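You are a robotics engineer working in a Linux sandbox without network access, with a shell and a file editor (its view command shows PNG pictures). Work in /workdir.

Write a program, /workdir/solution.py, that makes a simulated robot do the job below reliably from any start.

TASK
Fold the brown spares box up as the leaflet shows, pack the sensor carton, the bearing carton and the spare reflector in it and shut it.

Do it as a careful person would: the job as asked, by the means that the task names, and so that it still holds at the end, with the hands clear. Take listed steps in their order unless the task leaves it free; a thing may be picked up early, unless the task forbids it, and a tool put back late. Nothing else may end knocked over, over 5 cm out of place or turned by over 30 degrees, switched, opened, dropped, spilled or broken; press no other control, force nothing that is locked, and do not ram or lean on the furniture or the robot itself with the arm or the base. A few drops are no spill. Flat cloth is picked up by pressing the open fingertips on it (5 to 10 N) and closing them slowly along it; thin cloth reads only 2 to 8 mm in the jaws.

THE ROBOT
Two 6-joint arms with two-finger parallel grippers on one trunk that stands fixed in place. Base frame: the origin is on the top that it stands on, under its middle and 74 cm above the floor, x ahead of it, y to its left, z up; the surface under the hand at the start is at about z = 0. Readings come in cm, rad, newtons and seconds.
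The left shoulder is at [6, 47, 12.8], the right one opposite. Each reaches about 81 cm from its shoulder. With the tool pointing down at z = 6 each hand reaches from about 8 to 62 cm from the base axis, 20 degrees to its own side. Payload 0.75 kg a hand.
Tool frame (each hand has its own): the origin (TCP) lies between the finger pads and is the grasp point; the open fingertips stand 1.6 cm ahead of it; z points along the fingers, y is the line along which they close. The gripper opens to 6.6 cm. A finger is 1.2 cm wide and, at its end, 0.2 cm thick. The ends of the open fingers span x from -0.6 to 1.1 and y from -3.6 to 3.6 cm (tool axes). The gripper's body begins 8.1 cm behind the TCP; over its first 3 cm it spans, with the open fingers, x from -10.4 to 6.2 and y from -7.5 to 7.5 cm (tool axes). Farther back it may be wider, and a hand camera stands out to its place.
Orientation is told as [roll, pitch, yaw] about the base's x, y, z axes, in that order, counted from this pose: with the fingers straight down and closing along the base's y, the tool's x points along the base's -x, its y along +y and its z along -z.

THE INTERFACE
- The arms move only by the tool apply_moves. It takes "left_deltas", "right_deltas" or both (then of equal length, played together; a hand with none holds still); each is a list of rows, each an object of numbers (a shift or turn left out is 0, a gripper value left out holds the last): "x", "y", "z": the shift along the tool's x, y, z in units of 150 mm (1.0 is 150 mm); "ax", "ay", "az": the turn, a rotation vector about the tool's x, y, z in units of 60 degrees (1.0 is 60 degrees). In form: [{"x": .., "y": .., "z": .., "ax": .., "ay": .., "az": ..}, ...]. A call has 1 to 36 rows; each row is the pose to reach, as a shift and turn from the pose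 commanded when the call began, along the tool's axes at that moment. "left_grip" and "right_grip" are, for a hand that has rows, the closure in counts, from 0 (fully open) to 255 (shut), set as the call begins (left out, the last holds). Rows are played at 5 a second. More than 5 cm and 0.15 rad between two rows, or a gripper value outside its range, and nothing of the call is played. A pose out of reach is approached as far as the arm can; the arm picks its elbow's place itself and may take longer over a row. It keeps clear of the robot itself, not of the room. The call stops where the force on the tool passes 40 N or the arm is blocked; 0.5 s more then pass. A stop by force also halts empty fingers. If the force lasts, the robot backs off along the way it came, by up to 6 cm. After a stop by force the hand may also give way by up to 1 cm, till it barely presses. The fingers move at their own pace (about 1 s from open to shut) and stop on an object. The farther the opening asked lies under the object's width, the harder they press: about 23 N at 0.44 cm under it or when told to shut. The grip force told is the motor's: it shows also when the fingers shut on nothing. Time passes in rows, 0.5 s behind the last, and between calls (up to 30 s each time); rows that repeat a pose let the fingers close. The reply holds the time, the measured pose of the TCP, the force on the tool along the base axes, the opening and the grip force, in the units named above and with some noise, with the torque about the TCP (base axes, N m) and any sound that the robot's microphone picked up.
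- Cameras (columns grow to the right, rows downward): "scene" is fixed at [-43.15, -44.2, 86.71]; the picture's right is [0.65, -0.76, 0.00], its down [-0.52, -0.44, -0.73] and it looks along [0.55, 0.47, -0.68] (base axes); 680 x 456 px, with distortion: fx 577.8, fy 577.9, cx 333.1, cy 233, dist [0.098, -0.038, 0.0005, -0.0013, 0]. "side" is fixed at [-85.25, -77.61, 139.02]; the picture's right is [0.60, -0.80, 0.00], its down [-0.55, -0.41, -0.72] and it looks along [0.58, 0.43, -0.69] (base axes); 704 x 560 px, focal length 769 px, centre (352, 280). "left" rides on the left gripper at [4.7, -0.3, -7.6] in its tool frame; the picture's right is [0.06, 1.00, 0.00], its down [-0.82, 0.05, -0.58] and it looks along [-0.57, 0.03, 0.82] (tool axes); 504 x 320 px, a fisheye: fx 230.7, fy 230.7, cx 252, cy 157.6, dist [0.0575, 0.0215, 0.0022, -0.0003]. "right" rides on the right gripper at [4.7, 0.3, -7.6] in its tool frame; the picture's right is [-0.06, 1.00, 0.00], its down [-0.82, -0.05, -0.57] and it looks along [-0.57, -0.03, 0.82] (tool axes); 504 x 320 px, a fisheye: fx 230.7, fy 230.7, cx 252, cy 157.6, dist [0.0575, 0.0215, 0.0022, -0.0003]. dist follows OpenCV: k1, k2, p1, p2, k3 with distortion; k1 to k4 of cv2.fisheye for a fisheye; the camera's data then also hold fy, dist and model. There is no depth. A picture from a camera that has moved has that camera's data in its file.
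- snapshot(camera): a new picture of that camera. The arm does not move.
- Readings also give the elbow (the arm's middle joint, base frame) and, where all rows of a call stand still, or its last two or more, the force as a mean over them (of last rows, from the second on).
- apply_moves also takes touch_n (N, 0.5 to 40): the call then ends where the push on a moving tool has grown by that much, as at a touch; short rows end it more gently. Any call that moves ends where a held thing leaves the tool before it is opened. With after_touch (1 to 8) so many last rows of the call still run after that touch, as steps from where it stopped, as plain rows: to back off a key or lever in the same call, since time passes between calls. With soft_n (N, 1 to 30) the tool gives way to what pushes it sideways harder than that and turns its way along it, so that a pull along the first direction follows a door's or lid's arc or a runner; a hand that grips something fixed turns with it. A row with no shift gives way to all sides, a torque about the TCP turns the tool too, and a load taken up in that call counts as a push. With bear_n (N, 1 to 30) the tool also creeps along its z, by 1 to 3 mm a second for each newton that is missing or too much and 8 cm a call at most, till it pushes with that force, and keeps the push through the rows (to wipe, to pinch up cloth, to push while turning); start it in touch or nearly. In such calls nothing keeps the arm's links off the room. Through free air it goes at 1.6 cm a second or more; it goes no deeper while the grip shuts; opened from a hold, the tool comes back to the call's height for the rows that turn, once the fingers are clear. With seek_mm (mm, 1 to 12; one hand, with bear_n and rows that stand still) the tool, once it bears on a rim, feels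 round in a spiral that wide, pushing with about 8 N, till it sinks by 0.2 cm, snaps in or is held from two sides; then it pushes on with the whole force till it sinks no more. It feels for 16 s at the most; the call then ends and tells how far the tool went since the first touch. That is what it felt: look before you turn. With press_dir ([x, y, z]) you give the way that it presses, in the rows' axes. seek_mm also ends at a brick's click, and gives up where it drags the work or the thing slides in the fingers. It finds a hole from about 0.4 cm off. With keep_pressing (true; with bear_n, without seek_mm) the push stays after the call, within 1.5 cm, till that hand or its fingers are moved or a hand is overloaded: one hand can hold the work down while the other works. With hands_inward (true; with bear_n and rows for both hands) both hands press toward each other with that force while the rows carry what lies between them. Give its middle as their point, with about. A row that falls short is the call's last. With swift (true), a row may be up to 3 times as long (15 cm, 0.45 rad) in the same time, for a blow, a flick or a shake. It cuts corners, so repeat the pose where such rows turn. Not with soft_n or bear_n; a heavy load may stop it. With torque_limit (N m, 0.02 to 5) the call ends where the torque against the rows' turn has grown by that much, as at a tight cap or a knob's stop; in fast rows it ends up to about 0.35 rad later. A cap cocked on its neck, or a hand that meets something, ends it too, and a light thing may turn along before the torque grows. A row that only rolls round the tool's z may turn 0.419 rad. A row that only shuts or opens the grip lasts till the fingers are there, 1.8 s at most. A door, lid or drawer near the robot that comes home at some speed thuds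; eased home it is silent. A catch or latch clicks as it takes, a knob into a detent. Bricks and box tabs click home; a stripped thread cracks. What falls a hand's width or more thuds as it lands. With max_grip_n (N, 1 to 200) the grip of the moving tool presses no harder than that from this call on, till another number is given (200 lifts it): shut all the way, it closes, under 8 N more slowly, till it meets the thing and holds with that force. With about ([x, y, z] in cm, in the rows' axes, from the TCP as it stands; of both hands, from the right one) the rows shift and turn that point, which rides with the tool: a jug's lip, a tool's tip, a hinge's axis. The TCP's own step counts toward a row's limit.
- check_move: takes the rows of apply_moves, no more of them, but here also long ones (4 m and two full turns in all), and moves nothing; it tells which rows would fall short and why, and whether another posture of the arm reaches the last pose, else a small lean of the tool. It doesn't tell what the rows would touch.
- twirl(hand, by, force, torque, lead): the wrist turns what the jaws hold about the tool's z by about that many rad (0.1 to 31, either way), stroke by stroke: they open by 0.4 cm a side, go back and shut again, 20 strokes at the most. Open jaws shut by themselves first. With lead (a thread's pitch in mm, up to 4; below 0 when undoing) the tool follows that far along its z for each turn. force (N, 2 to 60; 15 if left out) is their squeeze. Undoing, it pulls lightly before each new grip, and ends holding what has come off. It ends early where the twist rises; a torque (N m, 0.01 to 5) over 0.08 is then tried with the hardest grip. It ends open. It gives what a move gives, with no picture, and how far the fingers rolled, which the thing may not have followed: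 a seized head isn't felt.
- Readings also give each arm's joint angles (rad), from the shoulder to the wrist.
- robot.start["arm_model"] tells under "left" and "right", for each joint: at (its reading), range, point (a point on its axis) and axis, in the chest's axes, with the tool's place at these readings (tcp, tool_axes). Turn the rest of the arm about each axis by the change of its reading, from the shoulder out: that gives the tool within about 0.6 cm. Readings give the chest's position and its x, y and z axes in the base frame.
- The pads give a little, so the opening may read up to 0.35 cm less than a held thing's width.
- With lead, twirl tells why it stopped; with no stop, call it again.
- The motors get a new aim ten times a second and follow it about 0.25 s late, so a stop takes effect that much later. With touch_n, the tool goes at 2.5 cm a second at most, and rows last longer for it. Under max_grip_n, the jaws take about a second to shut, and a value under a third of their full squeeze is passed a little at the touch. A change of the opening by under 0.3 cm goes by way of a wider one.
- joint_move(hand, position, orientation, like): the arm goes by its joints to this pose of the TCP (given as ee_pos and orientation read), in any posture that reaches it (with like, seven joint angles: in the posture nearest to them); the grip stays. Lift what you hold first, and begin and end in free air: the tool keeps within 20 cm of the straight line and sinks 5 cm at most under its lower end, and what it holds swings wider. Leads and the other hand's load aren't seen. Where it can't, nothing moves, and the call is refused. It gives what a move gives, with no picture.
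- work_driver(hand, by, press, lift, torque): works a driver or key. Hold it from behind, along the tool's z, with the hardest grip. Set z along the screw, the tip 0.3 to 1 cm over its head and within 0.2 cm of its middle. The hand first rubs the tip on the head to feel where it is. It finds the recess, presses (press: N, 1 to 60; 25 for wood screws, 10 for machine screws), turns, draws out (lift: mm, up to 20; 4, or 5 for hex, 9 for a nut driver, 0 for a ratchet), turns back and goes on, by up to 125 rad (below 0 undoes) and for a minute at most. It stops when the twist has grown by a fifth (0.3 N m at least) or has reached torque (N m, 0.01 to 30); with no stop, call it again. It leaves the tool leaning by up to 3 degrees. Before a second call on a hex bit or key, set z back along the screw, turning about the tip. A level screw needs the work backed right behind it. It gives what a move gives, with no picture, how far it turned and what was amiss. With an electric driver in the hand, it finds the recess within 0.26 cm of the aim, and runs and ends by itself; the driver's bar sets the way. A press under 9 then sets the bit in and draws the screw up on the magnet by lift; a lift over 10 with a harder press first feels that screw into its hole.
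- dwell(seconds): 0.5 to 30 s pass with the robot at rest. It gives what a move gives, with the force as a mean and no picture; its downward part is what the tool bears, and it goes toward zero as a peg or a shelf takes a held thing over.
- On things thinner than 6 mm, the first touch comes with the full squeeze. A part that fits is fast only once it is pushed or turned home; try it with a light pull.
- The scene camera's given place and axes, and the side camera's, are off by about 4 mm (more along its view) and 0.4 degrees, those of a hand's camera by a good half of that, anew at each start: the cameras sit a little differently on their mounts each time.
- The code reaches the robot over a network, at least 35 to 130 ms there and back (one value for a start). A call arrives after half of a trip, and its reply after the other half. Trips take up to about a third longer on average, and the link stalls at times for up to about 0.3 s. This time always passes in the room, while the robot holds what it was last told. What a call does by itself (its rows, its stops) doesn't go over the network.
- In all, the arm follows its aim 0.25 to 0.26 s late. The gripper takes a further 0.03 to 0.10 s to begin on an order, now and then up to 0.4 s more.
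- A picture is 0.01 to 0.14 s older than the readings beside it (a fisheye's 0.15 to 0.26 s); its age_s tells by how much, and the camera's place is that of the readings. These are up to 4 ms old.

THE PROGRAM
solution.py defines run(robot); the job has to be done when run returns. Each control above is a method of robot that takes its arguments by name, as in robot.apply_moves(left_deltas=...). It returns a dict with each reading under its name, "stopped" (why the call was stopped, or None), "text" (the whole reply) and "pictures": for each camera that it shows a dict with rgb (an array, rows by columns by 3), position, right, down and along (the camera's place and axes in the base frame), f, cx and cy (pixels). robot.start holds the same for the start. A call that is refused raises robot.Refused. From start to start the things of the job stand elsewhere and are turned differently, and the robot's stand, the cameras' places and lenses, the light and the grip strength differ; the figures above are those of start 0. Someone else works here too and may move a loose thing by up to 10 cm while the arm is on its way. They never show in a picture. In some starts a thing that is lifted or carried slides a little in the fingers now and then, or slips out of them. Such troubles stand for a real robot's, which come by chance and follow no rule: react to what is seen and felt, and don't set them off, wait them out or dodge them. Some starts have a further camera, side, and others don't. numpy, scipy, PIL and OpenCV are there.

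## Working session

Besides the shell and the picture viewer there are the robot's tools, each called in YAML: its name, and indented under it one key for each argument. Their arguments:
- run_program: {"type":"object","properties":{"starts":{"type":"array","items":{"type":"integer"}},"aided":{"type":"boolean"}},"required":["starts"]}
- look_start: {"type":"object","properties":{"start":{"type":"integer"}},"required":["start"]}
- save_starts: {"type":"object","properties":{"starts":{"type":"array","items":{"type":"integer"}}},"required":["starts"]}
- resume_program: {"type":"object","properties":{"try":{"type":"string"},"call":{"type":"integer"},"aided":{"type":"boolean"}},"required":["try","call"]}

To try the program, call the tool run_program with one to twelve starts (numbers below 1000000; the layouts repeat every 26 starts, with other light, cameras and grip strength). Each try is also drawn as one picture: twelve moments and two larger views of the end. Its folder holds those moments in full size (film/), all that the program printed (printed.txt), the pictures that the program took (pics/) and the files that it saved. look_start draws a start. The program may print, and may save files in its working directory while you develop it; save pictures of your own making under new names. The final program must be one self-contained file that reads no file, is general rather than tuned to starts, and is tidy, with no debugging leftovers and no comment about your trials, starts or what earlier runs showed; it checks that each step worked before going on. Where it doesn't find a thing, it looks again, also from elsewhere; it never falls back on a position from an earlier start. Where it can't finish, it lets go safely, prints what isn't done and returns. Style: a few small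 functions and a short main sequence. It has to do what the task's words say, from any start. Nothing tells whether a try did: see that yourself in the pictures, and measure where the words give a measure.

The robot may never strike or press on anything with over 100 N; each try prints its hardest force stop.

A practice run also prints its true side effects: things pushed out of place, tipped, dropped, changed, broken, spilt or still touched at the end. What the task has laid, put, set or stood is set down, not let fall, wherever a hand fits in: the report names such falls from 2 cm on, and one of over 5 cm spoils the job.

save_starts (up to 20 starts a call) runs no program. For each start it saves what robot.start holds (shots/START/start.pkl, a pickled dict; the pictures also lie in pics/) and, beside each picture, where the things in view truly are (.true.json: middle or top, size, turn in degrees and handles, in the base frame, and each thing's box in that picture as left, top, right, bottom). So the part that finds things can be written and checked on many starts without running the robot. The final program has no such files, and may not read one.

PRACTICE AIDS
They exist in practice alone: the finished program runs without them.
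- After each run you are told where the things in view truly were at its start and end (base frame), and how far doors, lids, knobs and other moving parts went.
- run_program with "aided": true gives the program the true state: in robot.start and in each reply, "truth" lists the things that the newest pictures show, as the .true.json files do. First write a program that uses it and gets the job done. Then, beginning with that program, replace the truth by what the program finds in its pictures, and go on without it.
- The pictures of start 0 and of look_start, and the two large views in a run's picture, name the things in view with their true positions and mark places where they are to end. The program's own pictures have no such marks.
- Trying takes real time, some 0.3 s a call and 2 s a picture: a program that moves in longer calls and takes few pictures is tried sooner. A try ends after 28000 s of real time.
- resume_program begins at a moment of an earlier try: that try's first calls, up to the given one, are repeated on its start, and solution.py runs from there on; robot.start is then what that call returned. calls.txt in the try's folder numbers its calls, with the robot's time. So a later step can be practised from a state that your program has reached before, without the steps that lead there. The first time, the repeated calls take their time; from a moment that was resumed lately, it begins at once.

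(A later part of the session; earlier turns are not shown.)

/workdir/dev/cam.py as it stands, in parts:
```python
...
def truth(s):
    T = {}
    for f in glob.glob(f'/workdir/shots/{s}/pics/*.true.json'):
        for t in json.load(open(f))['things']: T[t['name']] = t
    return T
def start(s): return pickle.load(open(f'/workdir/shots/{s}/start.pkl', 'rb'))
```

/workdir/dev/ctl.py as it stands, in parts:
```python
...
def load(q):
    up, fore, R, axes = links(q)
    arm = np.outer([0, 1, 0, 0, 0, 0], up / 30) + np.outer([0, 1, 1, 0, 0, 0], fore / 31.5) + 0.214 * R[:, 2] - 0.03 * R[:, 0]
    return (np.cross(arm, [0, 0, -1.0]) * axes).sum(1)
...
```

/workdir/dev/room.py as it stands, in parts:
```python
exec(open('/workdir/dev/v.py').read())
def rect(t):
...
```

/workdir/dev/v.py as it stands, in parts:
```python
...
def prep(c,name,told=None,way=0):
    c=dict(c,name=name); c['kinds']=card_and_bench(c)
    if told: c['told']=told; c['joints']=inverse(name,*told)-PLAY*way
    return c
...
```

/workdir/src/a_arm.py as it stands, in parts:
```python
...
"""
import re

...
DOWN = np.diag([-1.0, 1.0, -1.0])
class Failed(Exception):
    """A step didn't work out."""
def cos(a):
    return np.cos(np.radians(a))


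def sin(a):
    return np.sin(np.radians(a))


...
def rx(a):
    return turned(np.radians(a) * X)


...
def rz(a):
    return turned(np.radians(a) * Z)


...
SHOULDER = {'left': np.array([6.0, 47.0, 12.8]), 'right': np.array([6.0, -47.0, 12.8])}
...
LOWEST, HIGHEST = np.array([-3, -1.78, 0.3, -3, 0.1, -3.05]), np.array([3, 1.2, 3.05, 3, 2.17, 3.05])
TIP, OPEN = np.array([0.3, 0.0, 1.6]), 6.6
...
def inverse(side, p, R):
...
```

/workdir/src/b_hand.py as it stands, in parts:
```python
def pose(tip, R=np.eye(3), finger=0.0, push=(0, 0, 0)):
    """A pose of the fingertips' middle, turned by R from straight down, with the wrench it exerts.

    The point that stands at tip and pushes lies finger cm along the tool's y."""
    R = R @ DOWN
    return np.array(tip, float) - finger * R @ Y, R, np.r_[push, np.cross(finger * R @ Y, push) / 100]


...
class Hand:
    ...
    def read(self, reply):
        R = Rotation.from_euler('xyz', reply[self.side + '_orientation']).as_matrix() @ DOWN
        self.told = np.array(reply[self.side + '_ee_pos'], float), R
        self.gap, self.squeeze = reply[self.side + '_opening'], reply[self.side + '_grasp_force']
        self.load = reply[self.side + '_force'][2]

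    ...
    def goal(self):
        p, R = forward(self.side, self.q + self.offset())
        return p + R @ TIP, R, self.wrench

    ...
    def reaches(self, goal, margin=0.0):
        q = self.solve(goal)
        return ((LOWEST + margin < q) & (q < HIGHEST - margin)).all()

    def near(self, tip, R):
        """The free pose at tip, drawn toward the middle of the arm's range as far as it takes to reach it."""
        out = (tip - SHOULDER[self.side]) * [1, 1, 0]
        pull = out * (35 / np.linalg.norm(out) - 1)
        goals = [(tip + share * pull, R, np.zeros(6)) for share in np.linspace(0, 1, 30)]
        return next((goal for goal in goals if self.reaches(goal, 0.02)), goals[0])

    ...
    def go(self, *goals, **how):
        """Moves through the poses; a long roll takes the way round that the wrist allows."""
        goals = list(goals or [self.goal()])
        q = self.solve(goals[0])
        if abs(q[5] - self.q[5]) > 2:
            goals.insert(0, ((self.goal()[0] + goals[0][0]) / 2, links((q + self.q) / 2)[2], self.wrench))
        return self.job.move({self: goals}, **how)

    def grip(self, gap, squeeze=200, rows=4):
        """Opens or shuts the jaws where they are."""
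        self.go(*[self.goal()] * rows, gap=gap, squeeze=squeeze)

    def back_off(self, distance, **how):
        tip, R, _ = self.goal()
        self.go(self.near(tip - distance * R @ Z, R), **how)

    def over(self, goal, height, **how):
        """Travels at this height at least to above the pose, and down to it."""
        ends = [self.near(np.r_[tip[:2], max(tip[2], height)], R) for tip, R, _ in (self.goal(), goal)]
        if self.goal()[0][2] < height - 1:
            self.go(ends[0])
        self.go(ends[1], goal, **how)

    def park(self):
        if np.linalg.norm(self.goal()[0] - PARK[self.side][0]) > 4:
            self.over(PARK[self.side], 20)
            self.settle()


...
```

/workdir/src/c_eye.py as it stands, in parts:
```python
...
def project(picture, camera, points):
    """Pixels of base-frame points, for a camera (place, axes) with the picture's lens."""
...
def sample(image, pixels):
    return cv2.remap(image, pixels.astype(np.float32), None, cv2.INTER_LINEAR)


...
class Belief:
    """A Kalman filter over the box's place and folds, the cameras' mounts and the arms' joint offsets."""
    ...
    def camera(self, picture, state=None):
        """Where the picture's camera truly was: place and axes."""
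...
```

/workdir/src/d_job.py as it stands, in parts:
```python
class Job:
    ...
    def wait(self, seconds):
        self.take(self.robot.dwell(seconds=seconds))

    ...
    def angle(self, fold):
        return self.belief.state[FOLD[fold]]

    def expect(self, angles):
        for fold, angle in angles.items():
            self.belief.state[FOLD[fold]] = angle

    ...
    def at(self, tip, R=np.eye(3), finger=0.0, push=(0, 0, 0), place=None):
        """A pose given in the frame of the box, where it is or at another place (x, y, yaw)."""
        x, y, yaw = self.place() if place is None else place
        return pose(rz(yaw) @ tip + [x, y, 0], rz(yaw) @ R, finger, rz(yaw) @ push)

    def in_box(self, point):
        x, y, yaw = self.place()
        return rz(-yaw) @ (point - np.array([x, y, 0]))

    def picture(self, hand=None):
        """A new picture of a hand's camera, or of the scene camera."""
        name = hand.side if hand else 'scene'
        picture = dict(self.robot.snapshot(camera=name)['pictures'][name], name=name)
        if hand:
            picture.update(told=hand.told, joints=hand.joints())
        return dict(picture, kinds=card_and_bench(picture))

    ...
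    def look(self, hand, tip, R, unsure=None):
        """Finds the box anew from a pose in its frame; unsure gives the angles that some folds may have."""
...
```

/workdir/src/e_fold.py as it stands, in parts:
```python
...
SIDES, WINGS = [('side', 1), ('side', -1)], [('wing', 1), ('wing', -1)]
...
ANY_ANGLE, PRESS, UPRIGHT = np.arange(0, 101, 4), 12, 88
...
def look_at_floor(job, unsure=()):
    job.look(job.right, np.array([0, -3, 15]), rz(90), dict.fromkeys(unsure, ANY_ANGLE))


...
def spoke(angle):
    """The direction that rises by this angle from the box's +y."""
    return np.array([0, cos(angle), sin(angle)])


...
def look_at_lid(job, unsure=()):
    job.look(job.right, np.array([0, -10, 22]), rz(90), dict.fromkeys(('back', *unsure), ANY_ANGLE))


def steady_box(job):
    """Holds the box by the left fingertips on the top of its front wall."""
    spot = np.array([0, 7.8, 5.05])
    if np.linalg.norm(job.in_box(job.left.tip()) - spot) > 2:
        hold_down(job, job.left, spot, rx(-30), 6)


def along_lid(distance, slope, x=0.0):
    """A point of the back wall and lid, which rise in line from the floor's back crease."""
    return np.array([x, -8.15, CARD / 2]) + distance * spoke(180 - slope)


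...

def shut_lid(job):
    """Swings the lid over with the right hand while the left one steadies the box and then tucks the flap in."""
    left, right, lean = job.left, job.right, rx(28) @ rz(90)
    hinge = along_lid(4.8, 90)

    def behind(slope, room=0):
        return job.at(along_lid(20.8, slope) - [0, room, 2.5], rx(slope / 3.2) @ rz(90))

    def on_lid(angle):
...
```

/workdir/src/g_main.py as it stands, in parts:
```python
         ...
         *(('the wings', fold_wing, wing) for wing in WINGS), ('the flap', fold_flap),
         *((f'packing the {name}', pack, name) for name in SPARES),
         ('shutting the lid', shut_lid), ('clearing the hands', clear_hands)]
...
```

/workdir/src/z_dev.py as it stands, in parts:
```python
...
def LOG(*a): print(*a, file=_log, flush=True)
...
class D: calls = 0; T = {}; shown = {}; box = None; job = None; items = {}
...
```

```bash
cd /workdir; cat dev/v.py dev/cam.py dev/mont.py; python3 - <<'E'
import json,glob,cv2,numpy as np
tiles=[]
for s in range(26):
    f=glob.glob(f'/workdir/shots/{s}/pics/*scene.png')[0]
    T=json.load(open(f.replace('.png','.true.json')))
    T=T if isinstance(T,list) else T.get('things',T)
    im=cv2.imread(f)
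    t=[t for t in T if t['name']=='spares tray']
    if not t: print(s,'no tray'); continue
    if s==0: print(t[0])
    b=t[0].get('box') or t[0].get('pixels'); cx,cy=(b[0]+b[2])/2,(b[1]+b[3])/2
    c=cv2.resize(cv2.getRectSubPix(im,(130,110),(cx,cy)),None,fx=1.6,fy=1.6,interpolation=cv2.INTER_CUBIC); cv2.putText(c,str(s),(2,14),0,.5,(0,255,255)); tiles.append(c)
while len(tiles)%6: tiles.append(0*tiles[0])
cv2.imwrite('/tmp/t.png',np.vstack([np.hstack(tiles[i:i+6]) for i in range(0,len(tiles),6)]))
E
```

```text
import sys, time, pickle, glob, json
for _f in ('a_arm','c_eye'): exec(open(f'/workdir/src/{_f}.py').read())
sys.path.insert(0,'/workdir/dev')
from cam import truth, start
np.set_printoptions(precision=2, suppress=True, linewidth=200)
def prep(c,name,told=None,way=0):
    c=dict(c,name=name); c['kinds']=card_and_bench(c)
    if told: c['told']=told; c['joints']=inverse(name,*told)-PLAY*way
    return c
def draw(b,c,k=1):
    im=c['rgb'][...,::-1].copy(); kind=c['kinds'][1]; im[kind==0]//=2; im=cv2.resize(im,None,fx=k,fy=k); cam=b.camera(c)
    i,P,_,_=silhouette(b.state,cam[0]); j=find_edges(c,cam,b.state,3)[0]
    for n,u in zip(i,project(c,cam,P)): cv2.circle(im,tuple(int(v) for v in np.round((u+.5)*k-.5)),1,(255,0,0) if n in j else (0,0,255),-1)
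    return im
def sheet(ims,cols,out='/workdir/pics/m.png'):
    h,w=max(i.shape[0] for i in ims),max(i.shape[1] for i in ims); W=np.zeros((h*-(-len(ims)//cols),w*cols,3),np.uint8)
    for n,i in enumerate(ims): W[n//cols*h:n//cols*h+i.shape[0],n%cols*w:n%cols*w+i.shape[1]]=i
    cv2.imwrite(out,W)
import numpy as np, cv2, json, glob, pickle
def project(c, P):
    P = np.asarray(P, float) - c['position']
    x, y, z = P @ np.array(c['right']), P @ np.array(c['down']), P @ np.array(c['along'])
    d = c.get('dist')
    if c.get('model') == 'fisheye':
        r = np.hypot(x, y) + 1e-9; t = np.arctan2(r, z); t2 = t * t
        k = t * (1 + t2 * (d[0] + t2 * (d[1] + t2 * (d[2] + t2 * d[3])))) / r
        u, v = x * k, y * k
    else:
        u, v = x / z, y / z
        if d is not None:
            r2 = u * u + v * v; k = 1 + r2 * (d[0] + r2 * (d[1] + r2 * d[4]))
            u, v = u * k + 2 * d[2] * u * v + d[3] * (r2 + 2 * u * u), v * k + d[2] * (r2 + 2 * v * v) + 2 * d[3] * u * v
    return np.stack([c['cx'] + c['f'] * u, c['cy'] + c.get('fy', c['f']) * v], -1)
def truth(s):
    T = {}
    for f in glob.glob(f'/workdir/shots/{s}/pics/*.true.json'):
        for t in json.load(open(f))['things']: T[t['name']] = t
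    return T
def start(s): return pickle.load(open(f'/workdir/shots/{s}/start.pkl', 'rb'))
import sys
from PIL import Image, ImageDraw
def mont(out, files, cols, w):
    ims=[Image.open(f).convert('RGB') for f in files]
    h=max(int(i.height*w/i.width) for i in ims)
    W=Image.new('RGB',(w*cols,h*((len(ims)+cols-1)//cols)))
    for k,(i,f) in enumerate(zip(ims,files)):
        j=i.resize((w,int(i.height*w/i.width)),Image.LANCZOS); ImageDraw.Draw(j).text((3,3),f.split('/')[-1],fill=(255,255,0))
        W.paste(j,(k%cols*w,k//cols*h))
    W.save(out)
if __name__=='__main__':
    mont(sys.argv[1],sys.argv[4:],int(sys.argv[2]),int(sys.argv[3]))
{'name': 'spares tray', 'centre': [8.3, 25.0, 0.7], 'size': [14.0, 26.0, 1.4], 'yaw': -17.0, 'tilt': 0, 'foot_top_z': [0.0, 1.4], 'box': [182, 217, 297, 313]}
5 no tray
15 no tray
25 no tray
```

View /tmp/t.png

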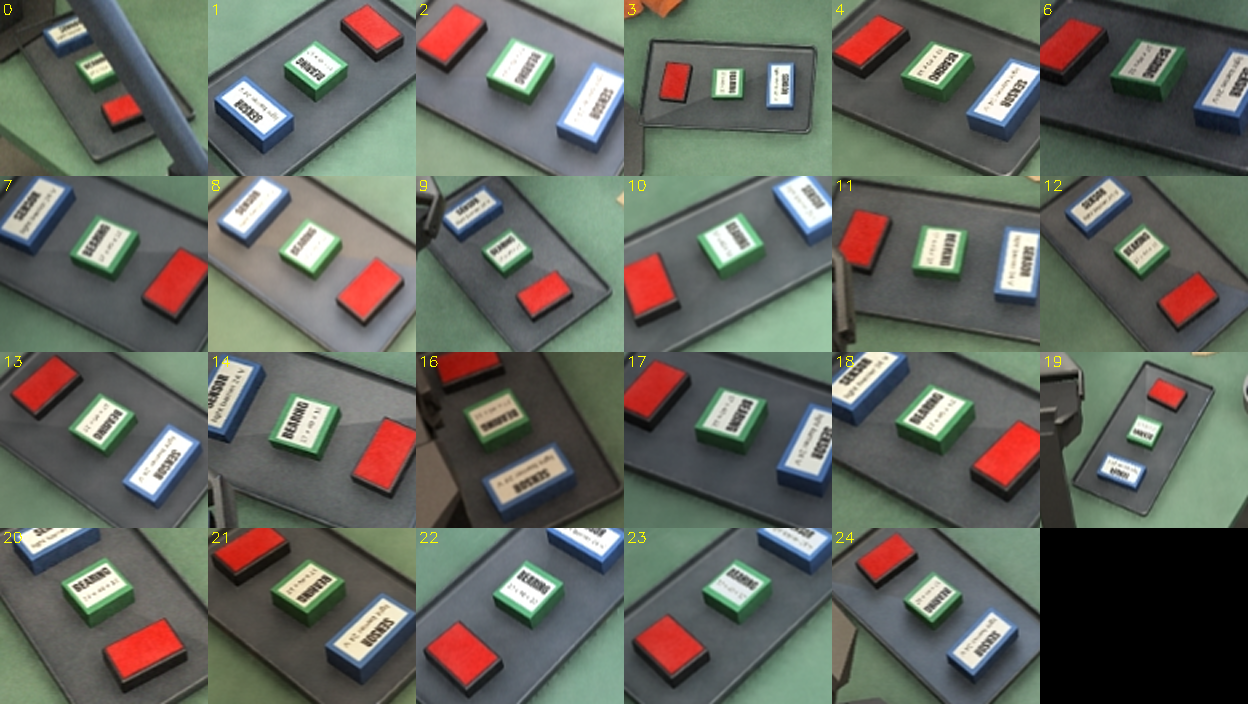

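```bash
cd /workdir && cat > src/f_pack.py <<'E'
# ---------------------------------------------------------------------------------------------- packing
# A spare's width, its place in the box, and the colour channel, half sides and heights of its coloured part.

Spare = namedtuple('Spare', 'width slot channel half heights')
SPARES = {'sensor carton': Spare(4.0, (-3.1, 2.3), 2, (3.5, 2.0), (0.4, 2.6)),
          'bearing carton': Spare(4.6, (4.1, -0.3), 1, (2.3, 2.3), (0.4, 2.4)),
          'spare reflector': Spare(4.0, (-3.1, -3.0), 0, (2.8, 1.8), (2.0, 2.2))}
COMPASS = np.stack([cos(np.arange(0, 360, 5)), sin(np.arange(0, 360, 5))])


def spot_spare(picture, camera, spare):
    """Where (x, y, yaw) a patch of the spare's colour has the spare's outline, or None."""
    top, eye, yaws = spare.heights[1], camera[0], np.arange(0, 180, 2)
    x, y = np.mgrid[-10:55:0.125, -35:55:0.125]
    rgb = sample(cv2.GaussianBlur(picture['rgb'].astype(np.float32), (0, 0), 0.7),
                 project(picture, camera, np.stack([x, y, top + 0 * x], -1)))
    tint = (3 * rgb[..., spare.channel] - rgb.sum(2)) / 2 / (rgb.sum(2) + 30)
    corners = np.array(list(product(*((-half, half) for half in spare.half), spare.heights)))
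    fits = []
    for level in np.geomspace(0.05, 0.45, 20):
        for outline in cv2.findContours((tint > level).astype(np.uint8), cv2.RETR_LIST, cv2.CHAIN_APPROX_SIMPLE)[0]:
            j, i, across, down = cv2.boundingRect(outline)
            patch = tint[i:i + down, j:j + across]
            if not 25 < min(patch.shape) <= max(patch.shape) < 90 or cv2.contourArea(outline, True) > 0 \
                    or (patch > 1.4 * level).mean() < 0.08:
                continue
            points = outline[:, 0, ::-1] * 0.125 + [x.min(), y.min()]
            middle = (points.min(0) + points.max(0)) / 2
            rays = np.array([corners @ rz(yaw).T for yaw in yaws]) + np.r_[middle, 0] - eye
            seen = eye[:2] + rays[..., :2] * (top - eye[2]) / rays[..., 2:]
            excess = (points @ COMPASS).max(0) - (seen @ COMPASS).max(1)
            shift = excess @ np.linalg.pinv(COMPASS)
            misfit = np.sqrt(((excess - shift @ COMPASS) ** 2).mean(1))
            fits.append((misfit.min(), *(middle + shift[misfit.argmin()]), yaws[misfit.argmin()]))
    spot_spare.fits = fits
    return np.array(min(fits)[1:]) if fits and min(fits)[0] < 0.25 else None


E
sed -i 's/^import re$/import re\nfrom collections import namedtuple\nfrom itertools import product/' src/a_arm.py
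cat > dev/t_spot.py <<'E'
exec(open('/workdir/dev/v.py').read()); s=open('/workdir/src/f_pack.py').read(); exec(s[:s.index('def grasp_') if 'def grasp_' in s else None])
for n in range(26):
    S=start(n); T=truth(n); b=Belief(); c=prep(S['pictures']['scene'],'scene'); o=[]
    for name,sp in SPARES.items():
        t0=time.time(); r=spot_spare(c,b.camera(c),sp); t=T.get(name)
        if t is None: o.append(f'notruth {r}'); continue
        if r is None: o.append(f"NONE {t['centre'][:2]}"); continue
        F=spot_spare.fits; wrong=[f[0] for f in F if np.hypot(*(np.array(f[1:3])-t['centre'][:2]))>2.5]; p=90 if 'bear' in name else 180
        o.append(f"{(r[:2]-t['centre'][:2]).round(1)} {(r[2]-t['yaw']+p/2)%p-p/2:3.0f} m{min(F)[0]:.2f} w{min(wrong,default=9):.2f}")
    print(n,' | '.join(o), round(time.time()-t0,2))
E
python3 dev/t_spot.py
```

```text
0 NONE [10.7, 32.7] | NONE [8.3, 25.0] | [44.  -3.1]  75 m0.21 w0.21 0.09
1 [ 1.4 -0.5]   0 m0.05 w9.00 | [ 1.3 -0.5]   0 m0.07 w1.66 | [ 1.2 -0.5]  -1 m0.08 w0.36 0.06
2 [ 0.1 -0.4]  -2 m0.07 w9.00 | [ 0.1 -0.3]   0 m0.18 w9.00 | [-0.1 -0.2]   1 m0.08 w0.56 0.09
3 [0.7 0.2]  -2 m0.09 w9.00 | [0.7 0.2]   0 m0.07 w9.00 | [0.6 0.2]  -1 m0.09 w0.73 0.06
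4 [-0.4  0. ]   0 m0.14 w9.00 | [-0.6  0.1]   0 m0.08 w9.00 | [-0.8  0.2]  -1 m0.08 w0.75 0.07
5 [0.5 0.1]   2 m0.23 w9.00 | [0.5 0.1]   0 m0.13 w9.00 | [0.4 0.3]   1 m0.09 w0.58 0.07
6 [ 0.4 -0.5]   1 m0.06 w9.00 | [ 0.4 -0.5]  -1 m0.08 w9.00 | [ 0.3 -0.3]   0 m0.07 w0.81 0.07
7 [ 1.5 -0.2]   0 m0.05 w9.00 | [ 1.4 -0.1]   0 m0.10 w9.00 | [ 1.1 -0.1]  -1 m0.05 w0.63 0.06
8 NONE [27.6, 16.2] | [ 0.5 -0.4]   0 m0.15 w9.00 | [ 0.3 -0.3]   1 m0.09 w0.55 0.08
9 [ 0.3 -0.7]   3 m0.12 w9.00 | [ 0.4 -0.5]   1 m0.13 w9.00 | [ 0.2 -0.3]   0 m0.08 w0.52 0.07
10 [-0.1 -0.6]   1 m0.06 w0.61 | [-0.1 -0.6]   1 m0.09 w9.00 | [-0.3 -0.5]   0 m0.06 w0.60 0.07
11 [ 0.3 -0.3]  -1 m0.11 w9.00 | [ 0.3 -0.2]  -1 m0.08 w1.33 | [ 0.2 -0.3]   2 m0.18 w0.45 0.1
12 [-0.1 -0.5]   0 m0.14 w9.00 | [-0.1 -0.5]   0 m0.11 w9.00 | [-0.2 -0.4]   1 m0.07 w0.35 0.08
13 [ 1.3 -0.3]  -1 m0.07 w1.47 | [ 1.4 -0.2]   1 m0.07 w9.00 | [ 1.4 -0.2]   0 m0.07 w0.65 0.07
14 [ 0.6 -0.8]  -1 m0.09 w9.00 | [ 0.6 -0.6]  -1 m0.10 w9.00 | [ 0.4 -0.5]   0 m0.05 w0.61 0.08
15 [ 0.8 -0.2]   1 m0.14 w9.00 | [ 0.9 -0.3]   1 m0.10 w9.00 | [ 0.9 -0.3]   2 m0.07 w0.66 0.08
16 [ 0.9 -0.8]   0 m0.16 w9.00 | [ 1.1 -0.8]   2 m0.07 w9.00 | [ 1.  -0.8]   1 m0.07 w0.60 0.09
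17 [ 0.6 -0.2]  -1 m0.04 w9.00 | [ 0.7 -0.2]  -1 m0.07 w9.00 | [ 0.7 -0.2]   0 m0.05 w0.71 0.08
18 [ 0.1 -0.7]  -1 m0.05 w9.00 | [ 0.  -0.7]  -1 m0.08 w9.00 | [-0.1 -0.5]   0 m0.05 w0.69 0.06
19 [-1.3 -0.5]   0 m0.10 w9.00 | [-1.4 -0.4]  -2 m0.13 w9.00 | [-1.5 -0.1]   1 m0.11 w0.50 0.07
20 [0.6 0.3]   0 m0.11 w0.82 | [0.5 0.4]   0 m0.05 w9.00 | [0.4 0.4]   1 m0.06 w0.87 0.07
21 [ 0.4 -0.5]  -1 m0.23 w9.00 | [ 0.4 -0.5]   1 m0.06 w9.00 | [ 0.4 -0.5]   0 m0.07 w0.48 0.07
22 [ 1.1 -0.3]  -1 m0.06 w0.87 | [ 1.  -0.3]   1 m0.10 w9.00 | [ 1.  -0.2]   0 m0.06 w0.59 0.06
23 [-0.5 -0.6]   0 m0.06 w0.67 | [-0.5 -0.5]   0 m0.07 w1.33 | [-0.5 -0.4]  -1 m0.06 w0.57 0.06
24 [0.6 0.2]   0 m0.09 w1.00 | [0.7 0.2]   0 m0.11 w1.43 | [0.6 0.2]   1 m0.09 w0.65 0.06
25 [ 0.5 -1.1]   0 m0.15 w9.00 | [ 0.4 -1. ]   0 m0.09 w9.00 | [ 0.3 -1. ]   1 m0.07 w0.54 0.07
```

```bash
cd /workdir && cat > dev/t_reach.py <<'E'
exec(open('/workdir/dev/v.py').read()); s=open('/workdir/src/b_hand.py').read(); exec(s)
for n in range(26):
    T=truth(n); o=[]
    for name in ('sensor carton','bearing carton','spare reflector'):
        t=T[name]; c=np.array(t['centre']); m=[]
        for z in (1,12):
          for yaw in (t['yaw']%180, t['yaw']%180-180):
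            g=pose([*c[:2],z],rz(yaw)); q=inverse('left',g[0]-g[1]@TIP,g[1]); d=np.minimum(q-LOWEST,HIGHEST-q); m.append(f'{d.min():.2f}/{d.argmin()}')
        o.append(f"{c[0]:4.0f},{c[1]:3.0f} y{t['yaw']%180:3.0f} r{np.hypot(c[0]-6,c[1]-47):3.0f} p{np.hypot(*c[:2]):3.0f} "+' '.join(m[:2]))
    L=T['leaflet']; print(n,' | '.join(o), L['centre'][:2], L['yaw'])
E
python3 dev/t_reach.py
```

```text
0   11, 33 y166 r 15 p 34 0.31/2 0.32/2 |    8, 25 y166 r 22 p 26 0.53/2 0.54/2 |    6, 17 y159 r 30 p 18 0.74/4 0.74/4 [48.7, -5.2] -106.0
1    6, 31 y  2 r 16 p 31 0.35/2 0.35/2 |    6, 23 y  2 r 24 p 23 0.60/2 0.61/2 |    6, 15 y175 r 32 p 16 0.77/4 0.77/4 [43.3, -7.2] -98.0
2    9, 21 y100 r 27 p 22 -0.02/5 0.69/2 |   17, 22 y100 r 28 p 27 0.14/5 0.73/2 |   25, 23 y 93 r 31 p 33 0.52/5 0.76/4 [47.3, -12.2] -83.0
3   13, 16 y176 r 32 p 21 0.76/4 0.76/4 |   14, 24 y176 r 24 p 28 0.60/2 0.61/2 |   15, 32 y169 r 18 p 35 0.38/2 0.40/2 [48.3, -19.1] -86.0
4   26, 11 y110 r 42 p 28 0.07/5 0.83/1 |   34, 13 y110 r 44 p 36 0.25/5 0.76/1 |   42, 15 y103 r 48 p 44 0.53/5 0.65/1 [49.0, -21.3] -89.0
5    9, 16 y178 r 32 p 18 0.76/4 0.76/4 |   10, 24 y178 r 24 p 25 0.58/2 0.59/2 |   10, 32 y171 r 16 p 33 0.34/2 0.34/2 [47.1, -11.3] -79.0
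6   18, 10 y109 r 39 p 21 -0.08/5 0.86/4 |   26, 12 y109 r 40 p 29 0.10/5 0.87/1 |   34, 14 y102 r 43 p 37 0.41/5 0.80/1 [50.0, -22.7] -80.0
7   26, 16 y100 r 37 p 30 0.30/5 0.83/4 |   18, 15 y100 r 34 p 23 0.09/5 0.80/4 |   10, 14 y 93 r 33 p 17 -0.03/5 0.78/4 [47.4, -14.0] -100.0
8   28, 16 y 96 r 38 p 32 0.42/5 0.84/4 |   20, 16 y 96 r 34 p 25 0.22/5 0.79/4 |   12, 15 y 89 r 32 p 19 0.10/5 0.77/4 [46.9, -22.7] -96.0
9   35, 12 y 89 r 45 p 37 0.61/5 0.72/1 |   27, 12 y 89 r 40 p 29 0.47/5 0.86/1 |   19, 13 y 82 r 36 p 23 0.41/5 0.82/4 [48.7, -24.8] -94.0
10   20, 13 y179 r 37 p 24 0.82/4 0.83/4 |   21, 21 y179 r 30 p 30 0.74/4 0.75/4 |   22, 29 y172 r 24 p 36 0.58/2 0.59/2 [48.2, -16.0] -74.0
11   15, 12 y113 r 36 p 20 0.05/5 0.82/4 |   23, 15 y113 r 36 p 27 -0.01/5 0.82/4 |   30, 18 y106 r 38 p 35 0.32/5 0.85/4 [48.0, -24.8] -106.0
12   22, 22 y102 r 29 p 31 0.27/5 0.74/4 |   14, 21 y102 r 27 p 25 -0.01/5 0.71/2 |    6, 20 y 95 r 27 p 21 0.00/5 0.72/2 [44.0, -13.6] -81.0
13   17, 14 y109 r 35 p 22 -0.07/5 0.81/4 |   24, 16 y109 r 36 p 29 0.12/5 0.82/4 |   32, 18 y102 r 39 p 37 0.44/5 0.86/4 [48.2, -26.8] -74.0
14   34, 14 y 93 r 43 p 36 0.55/5 0.78/1 |   26, 14 y 93 r 39 p 29 0.39/5 0.86/4 |   18, 14 y 86 r 35 p 22 0.32/5 0.81/4 [49.9, -19.0] -93.0
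15   12, 29 y  1 r 19 p 32 0.44/2 0.43/2 |   12, 21 y  1 r 27 p 24 0.69/2 0.68/2 |   12, 13 y174 r 34 p 17 0.79/4 0.80/4 [48.2, -18.6] -82.0
16   26, 31 y 78 r 26 p 40 0.65/2 0.66/2 |   34, 29 y 78 r 33 p 44 0.78/4 0.78/4 |   41, 27 y 71 r 41 p 49 0.86/1 0.86/1 [48.7, -7.1] -79.0
17    9, 15 y 93 r 32 p 17 -0.05/5 0.77/4 |   17, 15 y 93 r 34 p 23 0.19/5 0.79/4 |   25, 15 y 86 r 37 p 29 0.52/5 0.84/4 [47.4, -16.3] -103.0
18   35, 17 y 99 r 42 p 39 0.54/5 0.83/1 |   27, 17 y 99 r 37 p 32 0.37/5 0.84/4 |   20, 16 y 92 r 34 p 25 0.28/5 0.79/4 [47.0, -27.9] -92.0
19   14, 24 y  8 r 24 p 28 0.60/2 0.59/2 |   15, 16 y  8 r 32 p 22 0.77/4 0.76/4 |   16,  8 y  1 r 40 p 18 0.87/4 0.87/4 [48.2, -20.0] -88.0
20   23, 14 y 84 r 37 p 26 0.48/5 0.84/4 |   15, 15 y 84 r 33 p 21 0.28/5 0.79/4 |    7, 16 y 77 r 31 p 17 0.16/5 0.76/4 [49.0, -14.8] -94.0
21   10, 24 y 81 r 23 p 26 0.24/5 0.58/2 |   18, 22 y 81 r 27 p 29 0.52/5 0.72/2 |   26, 21 y 74 r 33 p 33 0.77/4 0.78/4 [49.9, -12.4] -94.0
22   21, 10 y  3 r 39 p 23 0.87/4 0.87/4 |   21, 18 y  3 r 32 p 28 0.77/4 0.77/4 |   21, 26 y176 r 25 p 33 0.64/2 0.65/2 [48.0, -8.1] -93.0
23   13, 15 y  2 r 32 p 20 0.77/4 0.77/4 |   13, 23 y  2 r 25 p 27 0.62/2 0.61/2 |   13, 31 y175 r 17 p 34 0.37/2 0.38/2 [49.4, -24.5] -89.0
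24    5, 26 y 88 r 21 p 27 -0.09/5 0.50/2 |   13, 26 y 88 r 22 p 29 0.27/5 0.55/2 |   21, 25 y 81 r 27 p 33 0.68/5 0.70/2 [49.7, -12.0] -94.0
25   24, 16 y 92 r 36 p 29 0.40/5 0.82/4 |   16, 16 y 92 r 32 p 23 0.19/5 0.77/4 |    8, 16 y 85 r 31 p 18 0.06/5 0.75/4 [48.3, -22.6] -100.0
```

```bash
cd /workdir && python3 - <<'E'
p='src/e_fold.py'; s=open(p).read()
s=s[:s.index('def shut_lid')]
open(p,'w').write(s)
E
cat > src/f_pack.py <<'E'
# ---------------------------------------------------------------------------------------------- packing
# A spare's width and its place in the box; then, of its coloured part, the colour channel, the faintest tint,
# the half sides and the heights as it lies on the tray.

Spare = namedtuple('Spare', 'width slot channel faintest half heights')
SPARES = {'sensor carton': Spare(4.0, (-3.1, 2.3), 2, 0.02, (3.5, 2.0), (0.4, 2.6)),
          'bearing carton': Spare(4.6, (4.1, -0.3), 1, 0.04, (2.3, 2.3), (0.4, 2.4)),
          'spare reflector': Spare(4.0, (-3.1, -3.0), 0, 0.2, (2.8, 1.8), (2.0, 2.2))}
COMPASS = np.stack([cos(np.arange(0, 360, 5)), sin(np.arange(0, 360, 5))])
SURVEY = [pose([x, y, 20], rz(yaw)) for x, y, yaw in ((18, -4, 0), (16, 16, 0), (30, 24, 0), (12, 27, -90), (24, 42, 0))]
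GRIP_HEIGHT, CARRY_HEIGHT = 1.0, 6.9


def spot_spare(picture, camera, spare, lift=0.0):
    """Where (x, y, yaw) a patch of the spare's colour has the spare's outline, or None."""
    top, eye, yaws = spare.heights[1], camera[0] - lift * Z, np.arange(0, 180, 2)
    x, y = np.mgrid[-10:55:0.125, -35:55:0.125]
    rgb = sample(cv2.GaussianBlur(picture['rgb'].astype(np.float32), (0, 0), 0.7),
                 project(picture, (eye, camera[1]), np.stack([x, y, top + 0 * x], -1)))
    tint = (3 * rgb[..., spare.channel] - rgb.sum(2)) / 2 / (rgb.sum(2) + 30)
    corners = np.array(list(product(*((-half, half) for half in spare.half), spare.heights)))
    fits = []
    for level in np.geomspace(spare.faintest, 0.45, 24):
        for outline in cv2.findContours((tint > level).astype(np.uint8), cv2.RETR_LIST, cv2.CHAIN_APPROX_SIMPLE)[0]:
            j, i, across, down = cv2.boundingRect(outline)
            patch = tint[i:i + down, j:j + across]
            if 25 < min(patch.shape) <= max(patch.shape) < 90 and cv2.contourArea(outline, True) < 0 \
                    and (patch > 1.2 * level + 0.02).mean() > 0.08:
                points = outline[:, 0, ::-1] * 0.125 + [x.min(), y.min()]
                middle = (points.min(0) + points.max(0)) / 2
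                rays = np.array([corners @ rz(yaw).T for yaw in yaws]) + np.r_[middle, 0] - eye
                seen = eye[:2] + rays[..., :2] * (top - eye[2]) / rays[..., 2:]
                excess = (points @ COMPASS).max(0) - (seen @ COMPASS).max(1)
                shift = excess @ np.linalg.pinv(COMPASS)
                misfit = np.sqrt(((excess - shift @ COMPASS) ** 2).mean(1))
                fits.append((misfit.min(), *(middle + shift[misfit.argmin()]), yaws[misfit.argmin()]))
    return np.array(min(fits)[1:]) if fits and min(fits)[0] < 0.3 else None


def grasp_yaw(hand, spare, place):
    """The hand's yaw across the spare that keeps its camera bracket off the pole, the shoulder and the leaflet."""
    def drawbacks(yaw):
        x, y = bracket = place[:2] + 12 * np.array([cos(yaw), sin(yaw)])
        cramped = max(9 - np.hypot(x, y), 15 - np.linalg.norm(bracket - SHOULDER[hand.side][:2]), min(x - 38, 18 - y), 0)
        return not hand.reaches(pose([*place[:2], GRIP_HEIGHT], rz(yaw)), 0.08), cramped, abs(yaw)

    return min((place[2] + np.arange(0, 360, 90 if spare.half[0] == spare.half[1] else 180)) % 360 - 180, key=drawbacks)


def look_at_spare(job, spare, place):
    """Finds the spare with the left hand's camera from close above where it should be."""
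    hand, R = job.left, rz(grasp_yaw(job.left, spare, place))
    picture = job.view(hand, hand.near(*pose(np.r_[place[:2], 10] - 2 * R @ X, R)[:2]), 12)
    return spot_spare(picture, job.belief.camera(picture), spare)


def find_spare(job, spare):
    """Seeks the spare with the scene camera, then from several poses, and ends with the left hand above it."""
    for view in None, *SURVEY:
        picture = job.view(job.left, view, 20) if view else job.picture()
        place = spot_spare(picture, job.belief.camera(picture), spare)
        for _ in range(4):
            if place is not None:
                before, place = place, look_at_spare(job, spare, place)
                if place is not None and np.linalg.norm(place[:2] - before[:2]) < 1.5:
                    return place
    raise Failed('a spare was not found')


def lies_in_box(job, spare, place):
    """Whether the spare lies clear of the walls and of the room that the wings and the flap need."""
    corners = [job.in_box(np.r_[place[:2], 0] + rz(place[2]) @ [*corner, 0])
               for corner in product(*((-half, half) for half in spare.half))]
    return all(abs(x) < 7.7 and -7.7 < y < 6 for x, y, _ in corners)


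def pack(job, spare):
    """Takes a spare across its width, sets it down in its place in the box and checks how it lies."""
    hand, watch = job.left, (job.right, np.array([0, -24, 23]), rz(90))
    job.look(*watch)
    place = find_spare(job, spare)
    R = rz(grasp_yaw(hand, spare, place))
    hand.go(pose([*place[:2], 7], R), pose([*place[:2], 4], R), gap=min(spare.width + 2.2, OPEN))
    hand.go(pose([*place[:2], GRIP_HEIGHT], R), step=0.8)
    hand.grip(0, 18, rows=6)
    if abs(hand.gap - spare.width) > 0.6:
        raise Failed('the spare was missed')
    hand.go(pose([*place[:2], CARRY_HEIGHT], R), job.at([*spare.slot, CARRY_HEIGHT]), step=1.5)
    job.look(*watch)
    if hand.gap < spare.width - 1:
        raise Failed('the spare slipped out')

    picture, tip, R = job.picture(hand), hand.tip(), hand.goal()[1] @ DOWN
    held, shift = spot_spare(picture, job.belief.camera(picture), spare, tip[2] - GRIP_HEIGHT), np.zeros(3)
    if held is not None:
        shift = R @ X * (R @ X @ (tip - [*held[:2], tip[2]]))
    for height in CARRY_HEIGHT, *(GRIP_HEIGHT + np.array([0.6, 0.1, -0.1, -0.3])):
        hand.go(job.at(np.r_[spare.slot, height] + R.T @ shift), step=1)
        if height < 2 and hand.load > 5:
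            break
    hand.grip(spare.width + 0.9)
    hand.back_off(8, step=1.5)
    place = look_at_spare(job, spare, np.r_[job.at([*spare.slot, 0])[0][:2], job.place()[2]])
    return place is not None and lies_in_box(job, spare, place)


def shut_lid(job):
    """Swings the lid over with the right hand while the left one steadies the box and then tucks the flap in."""
    left, right, lean = job.left, job.right, rx(28) @ rz(90)
    hinge, reach = along_lid(4.8, 90), 8

    def behind(slope, room=0):
        return job.at(along_lid(20.8, slope) - [0, room, 2.5], rx(slope / 3.2) @ rz(90))

    def on_lid(angle):
        return job.at(hinge + reach * spoke(90 - angle) + 0.3 * spoke(180 - angle), lean, push=3 * spoke(-min(1.5 * angle, 90)))

    look_at_lid(job)
    steady_box(job)
    right.over(behind(job.angle('back'), 1.5), 22, gap=0)
    right.go(*(behind(slope) for slope in np.linspace(job.angle('back'), UPRIGHT, 7)),
             job.at(hinge + 8 * Z - 0.7 * Y, lean), step=1)
    right.go(*(on_lid(a) for a in range(15, 56, 10)), step=0.5)
    left.go(job.at([0, 11, 8], rx(-30)), step=1)
    right.go(on_lid(62), on_lid(69), step=0.5)
    job.expect({'back': 89, 'lid': 68})
    job.look(left, np.array([0, 20, 12]), rx(-20) @ rz(-90))
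    reach = (job.in_box(right.tip()) - hinge) @ spoke(90 - 69)
    left.go(job.at([0, 16, 8], rx(-30)), job.at([0, 10.5, 7.8], rx(-30)), gap=0)
    right.go(on_lid(73), step=0.3)
    left.go(*(job.at([0, y, 7.1], rx(-30)) for y in (8.5, 7.6, 6.9, 6.9)), step=0.4)
    right.go(on_lid(78), on_lid(81), step=0.3)
    left.go(job.at([0, 10, 8], rx(-30)), step=0.4)
    right.go(on_lid(86), on_lid(91), step=0.3)
    job.wait(8)
    right.back_off(2, step=0.4)
    job.expect({'back': 89, 'lid': 90, 'flap': 89, **dict.fromkeys(WINGS, 89)})
    left.park()
    look_at_floor(job, ['lid'])
    return job.angle('lid') > 84


E
sed -i "s/\*((f'packing the {name}', pack, name) for name in SPARES),/*((f'packing the {name}', pack, spare) for name, spare in SPARES.items()),/" src/g_main.py
cat >> src/z_dev.py <<'E'
_spot = spot_spare
def spot_spare(picture, camera, spare, lift=0.0):
    r = _spot(picture, camera, spare, lift); n = [k for k in SPARES if SPARES[k] == spare][0]; t = D.items.get(n); p = 90 if 'bear' in n else 180
    LOG('S', D.calls, picture['name'], n[:3], None if r is None else r.round(1), '' if r is None or t is None else f'err {(r[:2] - t[:2]).round(1)} {(r[2] - t[3] + p / 2) % p - p / 2:.0f}')
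    return r
E
./mk 24 061_start3 19
```

```text
resume at call 389
```

resume_program:
  try: "061_start3"
  call: 389
  aided: true

```text
start 3: the program ran to its end; ended at 1008 s after 90 calls; force stops 0; side effects: none; picture: runs/063_start3/film.png
truly, at the start (base frame, cm): brown spares box middle [12.8, -22.0, 0.2], turned 171.0 degrees; sensor carton middle [13.1, 16.1, 1.5], turned 176.0 degrees; brown spares box inside top [12.8, -22.1, 0.3], turned 171.0 degrees; bearing carton middle [14.1, 24.0, 1.4], turned 176.0 degrees; spare reflector middle [15.1, 31.9, 1.3], turned 169.0 degrees; brown spares box left front ear middle [25.4, -13.0, 0.2], turned to -0.0 degrees (shut 90.0, open 0.0); brown spares box inner wall middle [15.2, -6.1, 0.2], turned to 0.0 degrees (shut 90.0, open 0.0); orange wiper middle [35.2, 35.7, 1.9], its own corners [[25.3, 33.6, 2.6], [26.5, 41.3, 0.1], [45.1, 45.6, 0.1], [32.3, 31.2, 1.0]], 28% lying open; brown spares box wall top middle [14.8, -8.8, 0.2], turned to -0.0 degrees (shut 90.0, open 0.0); brown spares box front wall middle [14.4, -11.5, 0.2], turned to -0.0 degrees (shut 90.0, open 0.0); blue t-shirt middle [57.2, 37.6, 4.6], its own corners (two of the hem, then the upper outer ends) [[47.3, 41.9, 0.2], [50.5, 40.0, 0.1], [47.5, 33.6, 3.1], [47.5, 35.1, 0.4]], the middle of its top edge [63.0, 35.4, 7.9], 13% lying open; leaflet middle [48.3, -19.1, 13.3], turned -86.0 degrees; spares tray middle [14.1, 24.0, 0.7], turned 173.0 degrees; brown spares box left side middle [23.8, -23.6, 0.2], turned to 0.0 degrees (shut 90.0, open 0.0); brown spares box right front ear middle [3.5, -9.7, 0.2], turned to -0.0 degrees (shut 90.0, open 0.0); brown spares box right side middle [1.9, -20.3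, 0.2], turned to 0.0 degrees (shut 90.0, open 0.0)
truly, at the end (base frame, cm): brown spares box middle [19.0, -6.9, 0.2], turned 180.0 degrees; sensor carton middle [15.4, -4.8, 1.4], turned -179.0 degrees; brown spares box inside top [19.0, -7.1, 0.3], turned 180.0 degrees; bearing carton middle [23.0, -7.5, 1.3], turned -179.0 degrees; spare reflector middle [15.8, -10.3, 1.2], turned -179.0 degrees; brown spares box right side middle [10.3, -6.9, 2.6], turned to 88.7 degrees (shut 90.0, open 0.0); brown spares box right back ear middle [13.0, -14.8, 2.6], turned to 88.7 degrees (shut 90.0, open 0.0); brown spares box wall top middle [19.0, 0.9, 5.0], turned to 79.8 degrees (shut 90.0, open 0.0); brown spares box right front ear middle [13.3, 0.9, 2.6], turned to 89.6 degrees (shut 90.0, open 0.0); brown spares box back wall middle [19.0, -17.3, 1.0], turned to 20.7 degrees (shut 90.0, open 0.0); brown spares box inner wall middle [19.0, 0.5, 2.7], turned to 99.2 degrees (shut 90.0, open 0.0); brown spares box front wall middle [19.0, 1.3, 2.6], turned to 89.5 degrees (shut 90.0, open 0.0); brown spares box left back ear middle [25.0, -14.9, 2.6], turned to 87.8 degrees (shut 90.0, open 0.0); brown spares box left side middle [27.7, -6.9, 2.6], turned to 88.7 degrees (shut 90.0, open 0.0); brown spares box right lid wing middle [10.6, -26.5, 6.2], turned to 84.1 degrees (shut 90.0, open 0.0); brown spares box lid middle [19.0, -26.8, 4.4], turned to -1.2 degrees (shut 90.0, open 0.0)
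truly, parts that move: brown spares box left front ear turns from 90 (shut) to 0 (open) degrees: -0 at the start, -0 to -0 on the way, -0 at the end; brown spares box inner wall turns from 90 (shut) to 0 (open) degrees: 0 at the start, 0 to 99.2 on the way, 99.2 at the end; brown spares box wall top turns from 90 (shut) to 0 (open) degrees: -0 at the start, -0 to 79.8 on the way, 79.8 at the end; brown spares box front wall turns from 90 (shut) to 0 (open) degrees: -0 at the start, -0 to 89.5 on the way, 89.5 at the end; brown spares box left side turns from 90 (shut) to 0 (open) degrees: 0 at the start, 0 to 88.7 on the way, 88.7 at the end; brown spares box right front ear turns from 90 (shut) to 0 (open) degrees: -0 at the start, -0 to 89.6 on the way, 89.6 at the end; brown spares box right side turns from 90 (shut) to 0 (open) degrees: 0 at the start, 0 to 88.7 on the way, 88.7 at the end; brown spares box left back ear turns from 90 (shut) to 0 (open) degrees: 87.8 at the start, 87.8 to 87.8 on the way, 87.8 at the end
```

```bash
cd /workdir; ./L 063_start3; ./C 063_start3 396 418; ./C 063_start3 470 490
```

```text
== 063_start3
# 19 389 pack [Spare(width=4.0, sl 22:27:02
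V 394 ok 341 0.98 [19.2 -7.   0.6] [ 0.2 -0.1  0.6]
S 395 scene sen [ 13.3  15.8 174. ] err [ 0.2 -0.3] -2
S 399 left sen [ 13.2  15.9 176. ] err [ 0.1 -0.2] 0
V 407 ok 313 0.99 [19.2 -7.   0.6] [ 0.2 -0.1  0.6] FW=94/90
S 408 left sen [16.2 -4.7  0. ] err [0.5 0.1] -1
S 419 left sen [15.7 -4.7  0. ] err [0.3 0.1] -1
# 20 419 pack [Spare(width=4.6, sl 22:27:43
V 423 ok 324 0.99 [19.3 -7.1  0.5] [ 0.3 -0.2  0.5]
S 424 scene bea [13.9 23.5 86. ] err [-0.2 -0.5] 0
S 428 left bea [14.2 23.8 86. ] err [ 0.1 -0.2] 0
V 436 ok 322 0.98 [19.2 -7.1  0.6] [ 0.2 -0.2  0.6]
S 437 left bea [23.7 -7.2  2. ] err [0.5 0.3] 1
S 448 left bea [23.  -7.2  0. ] err [0.  0.3] -1
# 21 448 pack [Spare(width=4.0, sl 22:28:19
V 452 ok 321 0.99 [19.2 -7.1  0.5] [ 0.2 -0.2  0.5]
S 453 scene spa [ 15.   31.5 170. ] err [-0.1 -0.4] 1
S 457 left spa [ 15.4  31.7 170. ] err [ 0.3 -0.2] 1
V 465 ok 310 0.99 [19.2 -7.1  0.6] [ 0.2 -0.2  0.6]
S 466 left spa [ 16.7 -10.1   2. ] err [0.6 0.1] 1
S 477 left spa [ 15.9 -10.    0. ] err [0.1 0.3] -1
# 22 477 shut_lid [] 22:29:02
!! 478 view:540 right hand out of reach, approached as far as the arm can: row 6 (row 6: the arm would meet the other arm; short by 1.3 cm and 0.0
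!! FAILED 478 a move fell short ['view:540', 'over:194', 'go:179', 'move:506']
!! 479 let_go:1113 left hand out of reach, approached as far as the arm can: row 1 (row 1: the arm would meet the other arm; short by 0.7 cm and 0.01
## CUT
  396 view:540 l 0.1,7.9,12.0 e0.2,-0.0,0.0 F1,0,-1 w0.00/25
  397 view:540 l -7.5,23.0,9.9 e0.2,-0.0,-0.1 F-0,-0,0 w6.60/0 BW=21
  398 view:541 l -7.5,23.0,9.8 e0.2,-0.0,-0.2 F0,0,1 w6.60/0
S 399 left sen [ 13.2  15.9 176. ] err [ 0.1 -0.2] 0
  400 pack:1037 l -6.0,22.9,4.1 e-0.2,-0.1,0.1 F-1,-0,1 w6.21/0
  401 pack:1038 l -5.9,22.9,1.1 e-0.1,-0.0,0.1 F-0,-0,1 w6.21/0
  402 pack:1039 l -5.9,22.9,1.0 e-0.0,-0.0,-0.0 F-1,-0,5 w3.93/16
  403 pack:1042 l -3.2,2.4,6.9 e-0.1,0.1,-0.0 F-1,4,-1 w3.93/16 sen(15.7,-4.6,7.7,-179.0,1)
  404 view:540 r 0.1,-24.2,22.8 e0.1,-0.2,-0.2 F-0,0,0 w6.60/0
  405 view:541 r 0.1,-24.2,22.8 e0.1,-0.2,-0.2 F-0,1,0 w6.60/0
V 407 ok 313 0.99 [19.2 -7.   0.6] [ 0.2 -0.1  0.6] FW=94/90
S 408 left sen [16.2 -4.7  0. ] err [0.5 0.1] -1
  409 pack:1052 l -3.4,2.3,6.9 e-0.0,-0.0,0.0 F0,3,1 w3.93/16
  410 pack:1052 l -3.4,2.3,1.6 e-0.1,-0.0,-0.0 F-1,-1,2 w3.93/16 sen(15.5,-4.9,2.4,-179.0,0)
  411 pack:1052 l -3.4,2.3,1.0 e-0.1,-0.0,-0.1 F0,0,1 w3.93/16 sen(15.5,-4.9,1.9,-179.0,1)
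  412 pack:1052 l -3.5,2.3,0.7 e-0.2,0.0,-0.2 F-0,-1,0 w3.93/16 sen(15.4,-4.9,1.5,-179.0,0)
  413 pack:1052 l -3.5,2.3,0.6 e-0.2,0.0,-0.1 F0,-1,1 w3.93/16
  414 pack:1055 l -3.6,2.3,0.5 e-0.3,0.0,-0.2 F0,-1,0 w4.92/0
  415 pack:1056 l -3.6,2.2,8.8 e-0.3,-0.1,0.1 F1,0,-2 w4.92/0
  416 view:540 l -3.6,2.2,12.2 e-0.2,-0.1,0.2 F0,-0,-1 w4.92/0
  417 view:540 l -5.4,2.3,9.8 e-0.3,0.0,-0.2 F1,-4,-0 w6.60/0
  418 view:541 l -5.4,2.3,9.8 e-0.3,0.0,-0.2 F1,-4,0 w6.60/0
S 419 left sen [15.7 -4.7  0. ] err [0.3 0.1] -1
# 20 419 pack [Spare(width=4.6, sl 22:27:43
  470 pack:1052 l -3.1,-3.1,1.0 e0.3,-0.1,0.1 F0,0,1 w3.90/16
  471 pack:1052 l -3.1,-2.9,0.5 e0.2,0.1,-0.2 F-1,-2,0 w3.90/16 spa(15.8,-10.3,1.6,-179.0,0)
  472 pack:1055 l -3.2,-2.8,0.4 e0.2,0.2,-0.3 F-1,4,0 w4.92/0 spa(15.8,-10.3,1.2,-179.0,0)
  473 pack:1056 l -3.3,-2.4,9.0 e0.2,-0.2,0.3 F-0,-1,-1 w4.92/0
  474 view:540 l -3.5,-1.6,12.7 e0.1,-0.1,0.7 F-0,1,-0 w4.92/0
  475 view:540 l -5.2,-2.3,10.1 e0.0,-0.0,0.1 F0,6,-0 w6.60/0
  476 view:541 l -5.2,-2.3,10.1 e0.0,-0.1,0.1 F-1,5,-2 w6.60/0
S 477 left spa [ 15.9 -10.    0. ] err [0.1 0.3] -1
# 22 477 shut_lid [] 22:29:02
  478 view:540 r 0.1,-11.3,22.4 e0.1,-1.3,0.4 F-1,-2,-0 w6.60/0
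!! 478 view:540 right hand out of reach, approached as far as the arm can: row 6 (row 6: the arm would meet the other arm; short by 1.3 cm and 0.0
!! FAILED 478 a move fell short ['view:540', 'over:194', 'go:179', 'move:506']
  479 let_go:1113 l -5.2,-2.5,10.1 e0.0,-0.2,-0.6 F-0,5,-1 w6.60/0
!! 479 let_go:1113 left hand out of reach, approached as far as the arm can: row 1 (row 1: the arm would meet the other arm; short by 0.7 cm and 0.01
## CUT
```

```bash
cd /workdir && python3 - <<'E'
p='src/f_pack.py'; s=open(p).read()
s=s.replace("GRIP_HEIGHT, CARRY_HEIGHT = 1.0, 6.9","GRIP_HEIGHT, CARRY_HEIGHT = 1.1, 7.2")
s=s.replace("hand, watch = job.left, (job.right, np.array([0, -24, 23]), rz(90))","hand, lean, watch = job.left, rx(-5), (job.right, np.array([0, -25, 23]), rz(90))")
s=s.replace("job.at([*spare.slot, CARRY_HEIGHT]), step=1.5)","job.at([*spare.slot, CARRY_HEIGHT], lean), step=1.5)")
old=s[s.index("    picture, tip, R = job.picture(hand)"):s.index("    hand.grip(spare.width + 0.9)")]
new='''    picture = job.picture(hand)
    held = spot_spare(picture, job.belief.camera(picture), spare, hand.tip()[2] - GRIP_HEIGHT)
    x, y = spare.slot
    if held is not None:
        x += (job.in_box(hand.tip()) - job.in_box(np.r_[held[:2], 0]))[0]
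    hand.go(job.at([x, y, CARRY_HEIGHT], lean), job.at([x, y, GRIP_HEIGHT + 0.7], lean), step=1)
    for height in GRIP_HEIGHT - np.arange(-0.2, 0.7, 0.2):
        if hand.load < 5:
            hand.go(job.at([x, y, height], lean))
'''
s=s.replace(old,new)
s=s.replace("    look_at_lid(job)\n    steady_box(job)\n    right.over(behind","    steady_box(job)\n    look_at_lid(job)\n    right.over(behind")
s=s.replace("hand, R = job.left, rz(grasp_yaw(job.left, spare, place))","hand, R = job.left, rx(-5) @ rz(grasp_yaw(job.left, spare, place))")
open(p,'w').write(s)
E
./mk 24 063_start3 21
```

```text
resume at call 448
```

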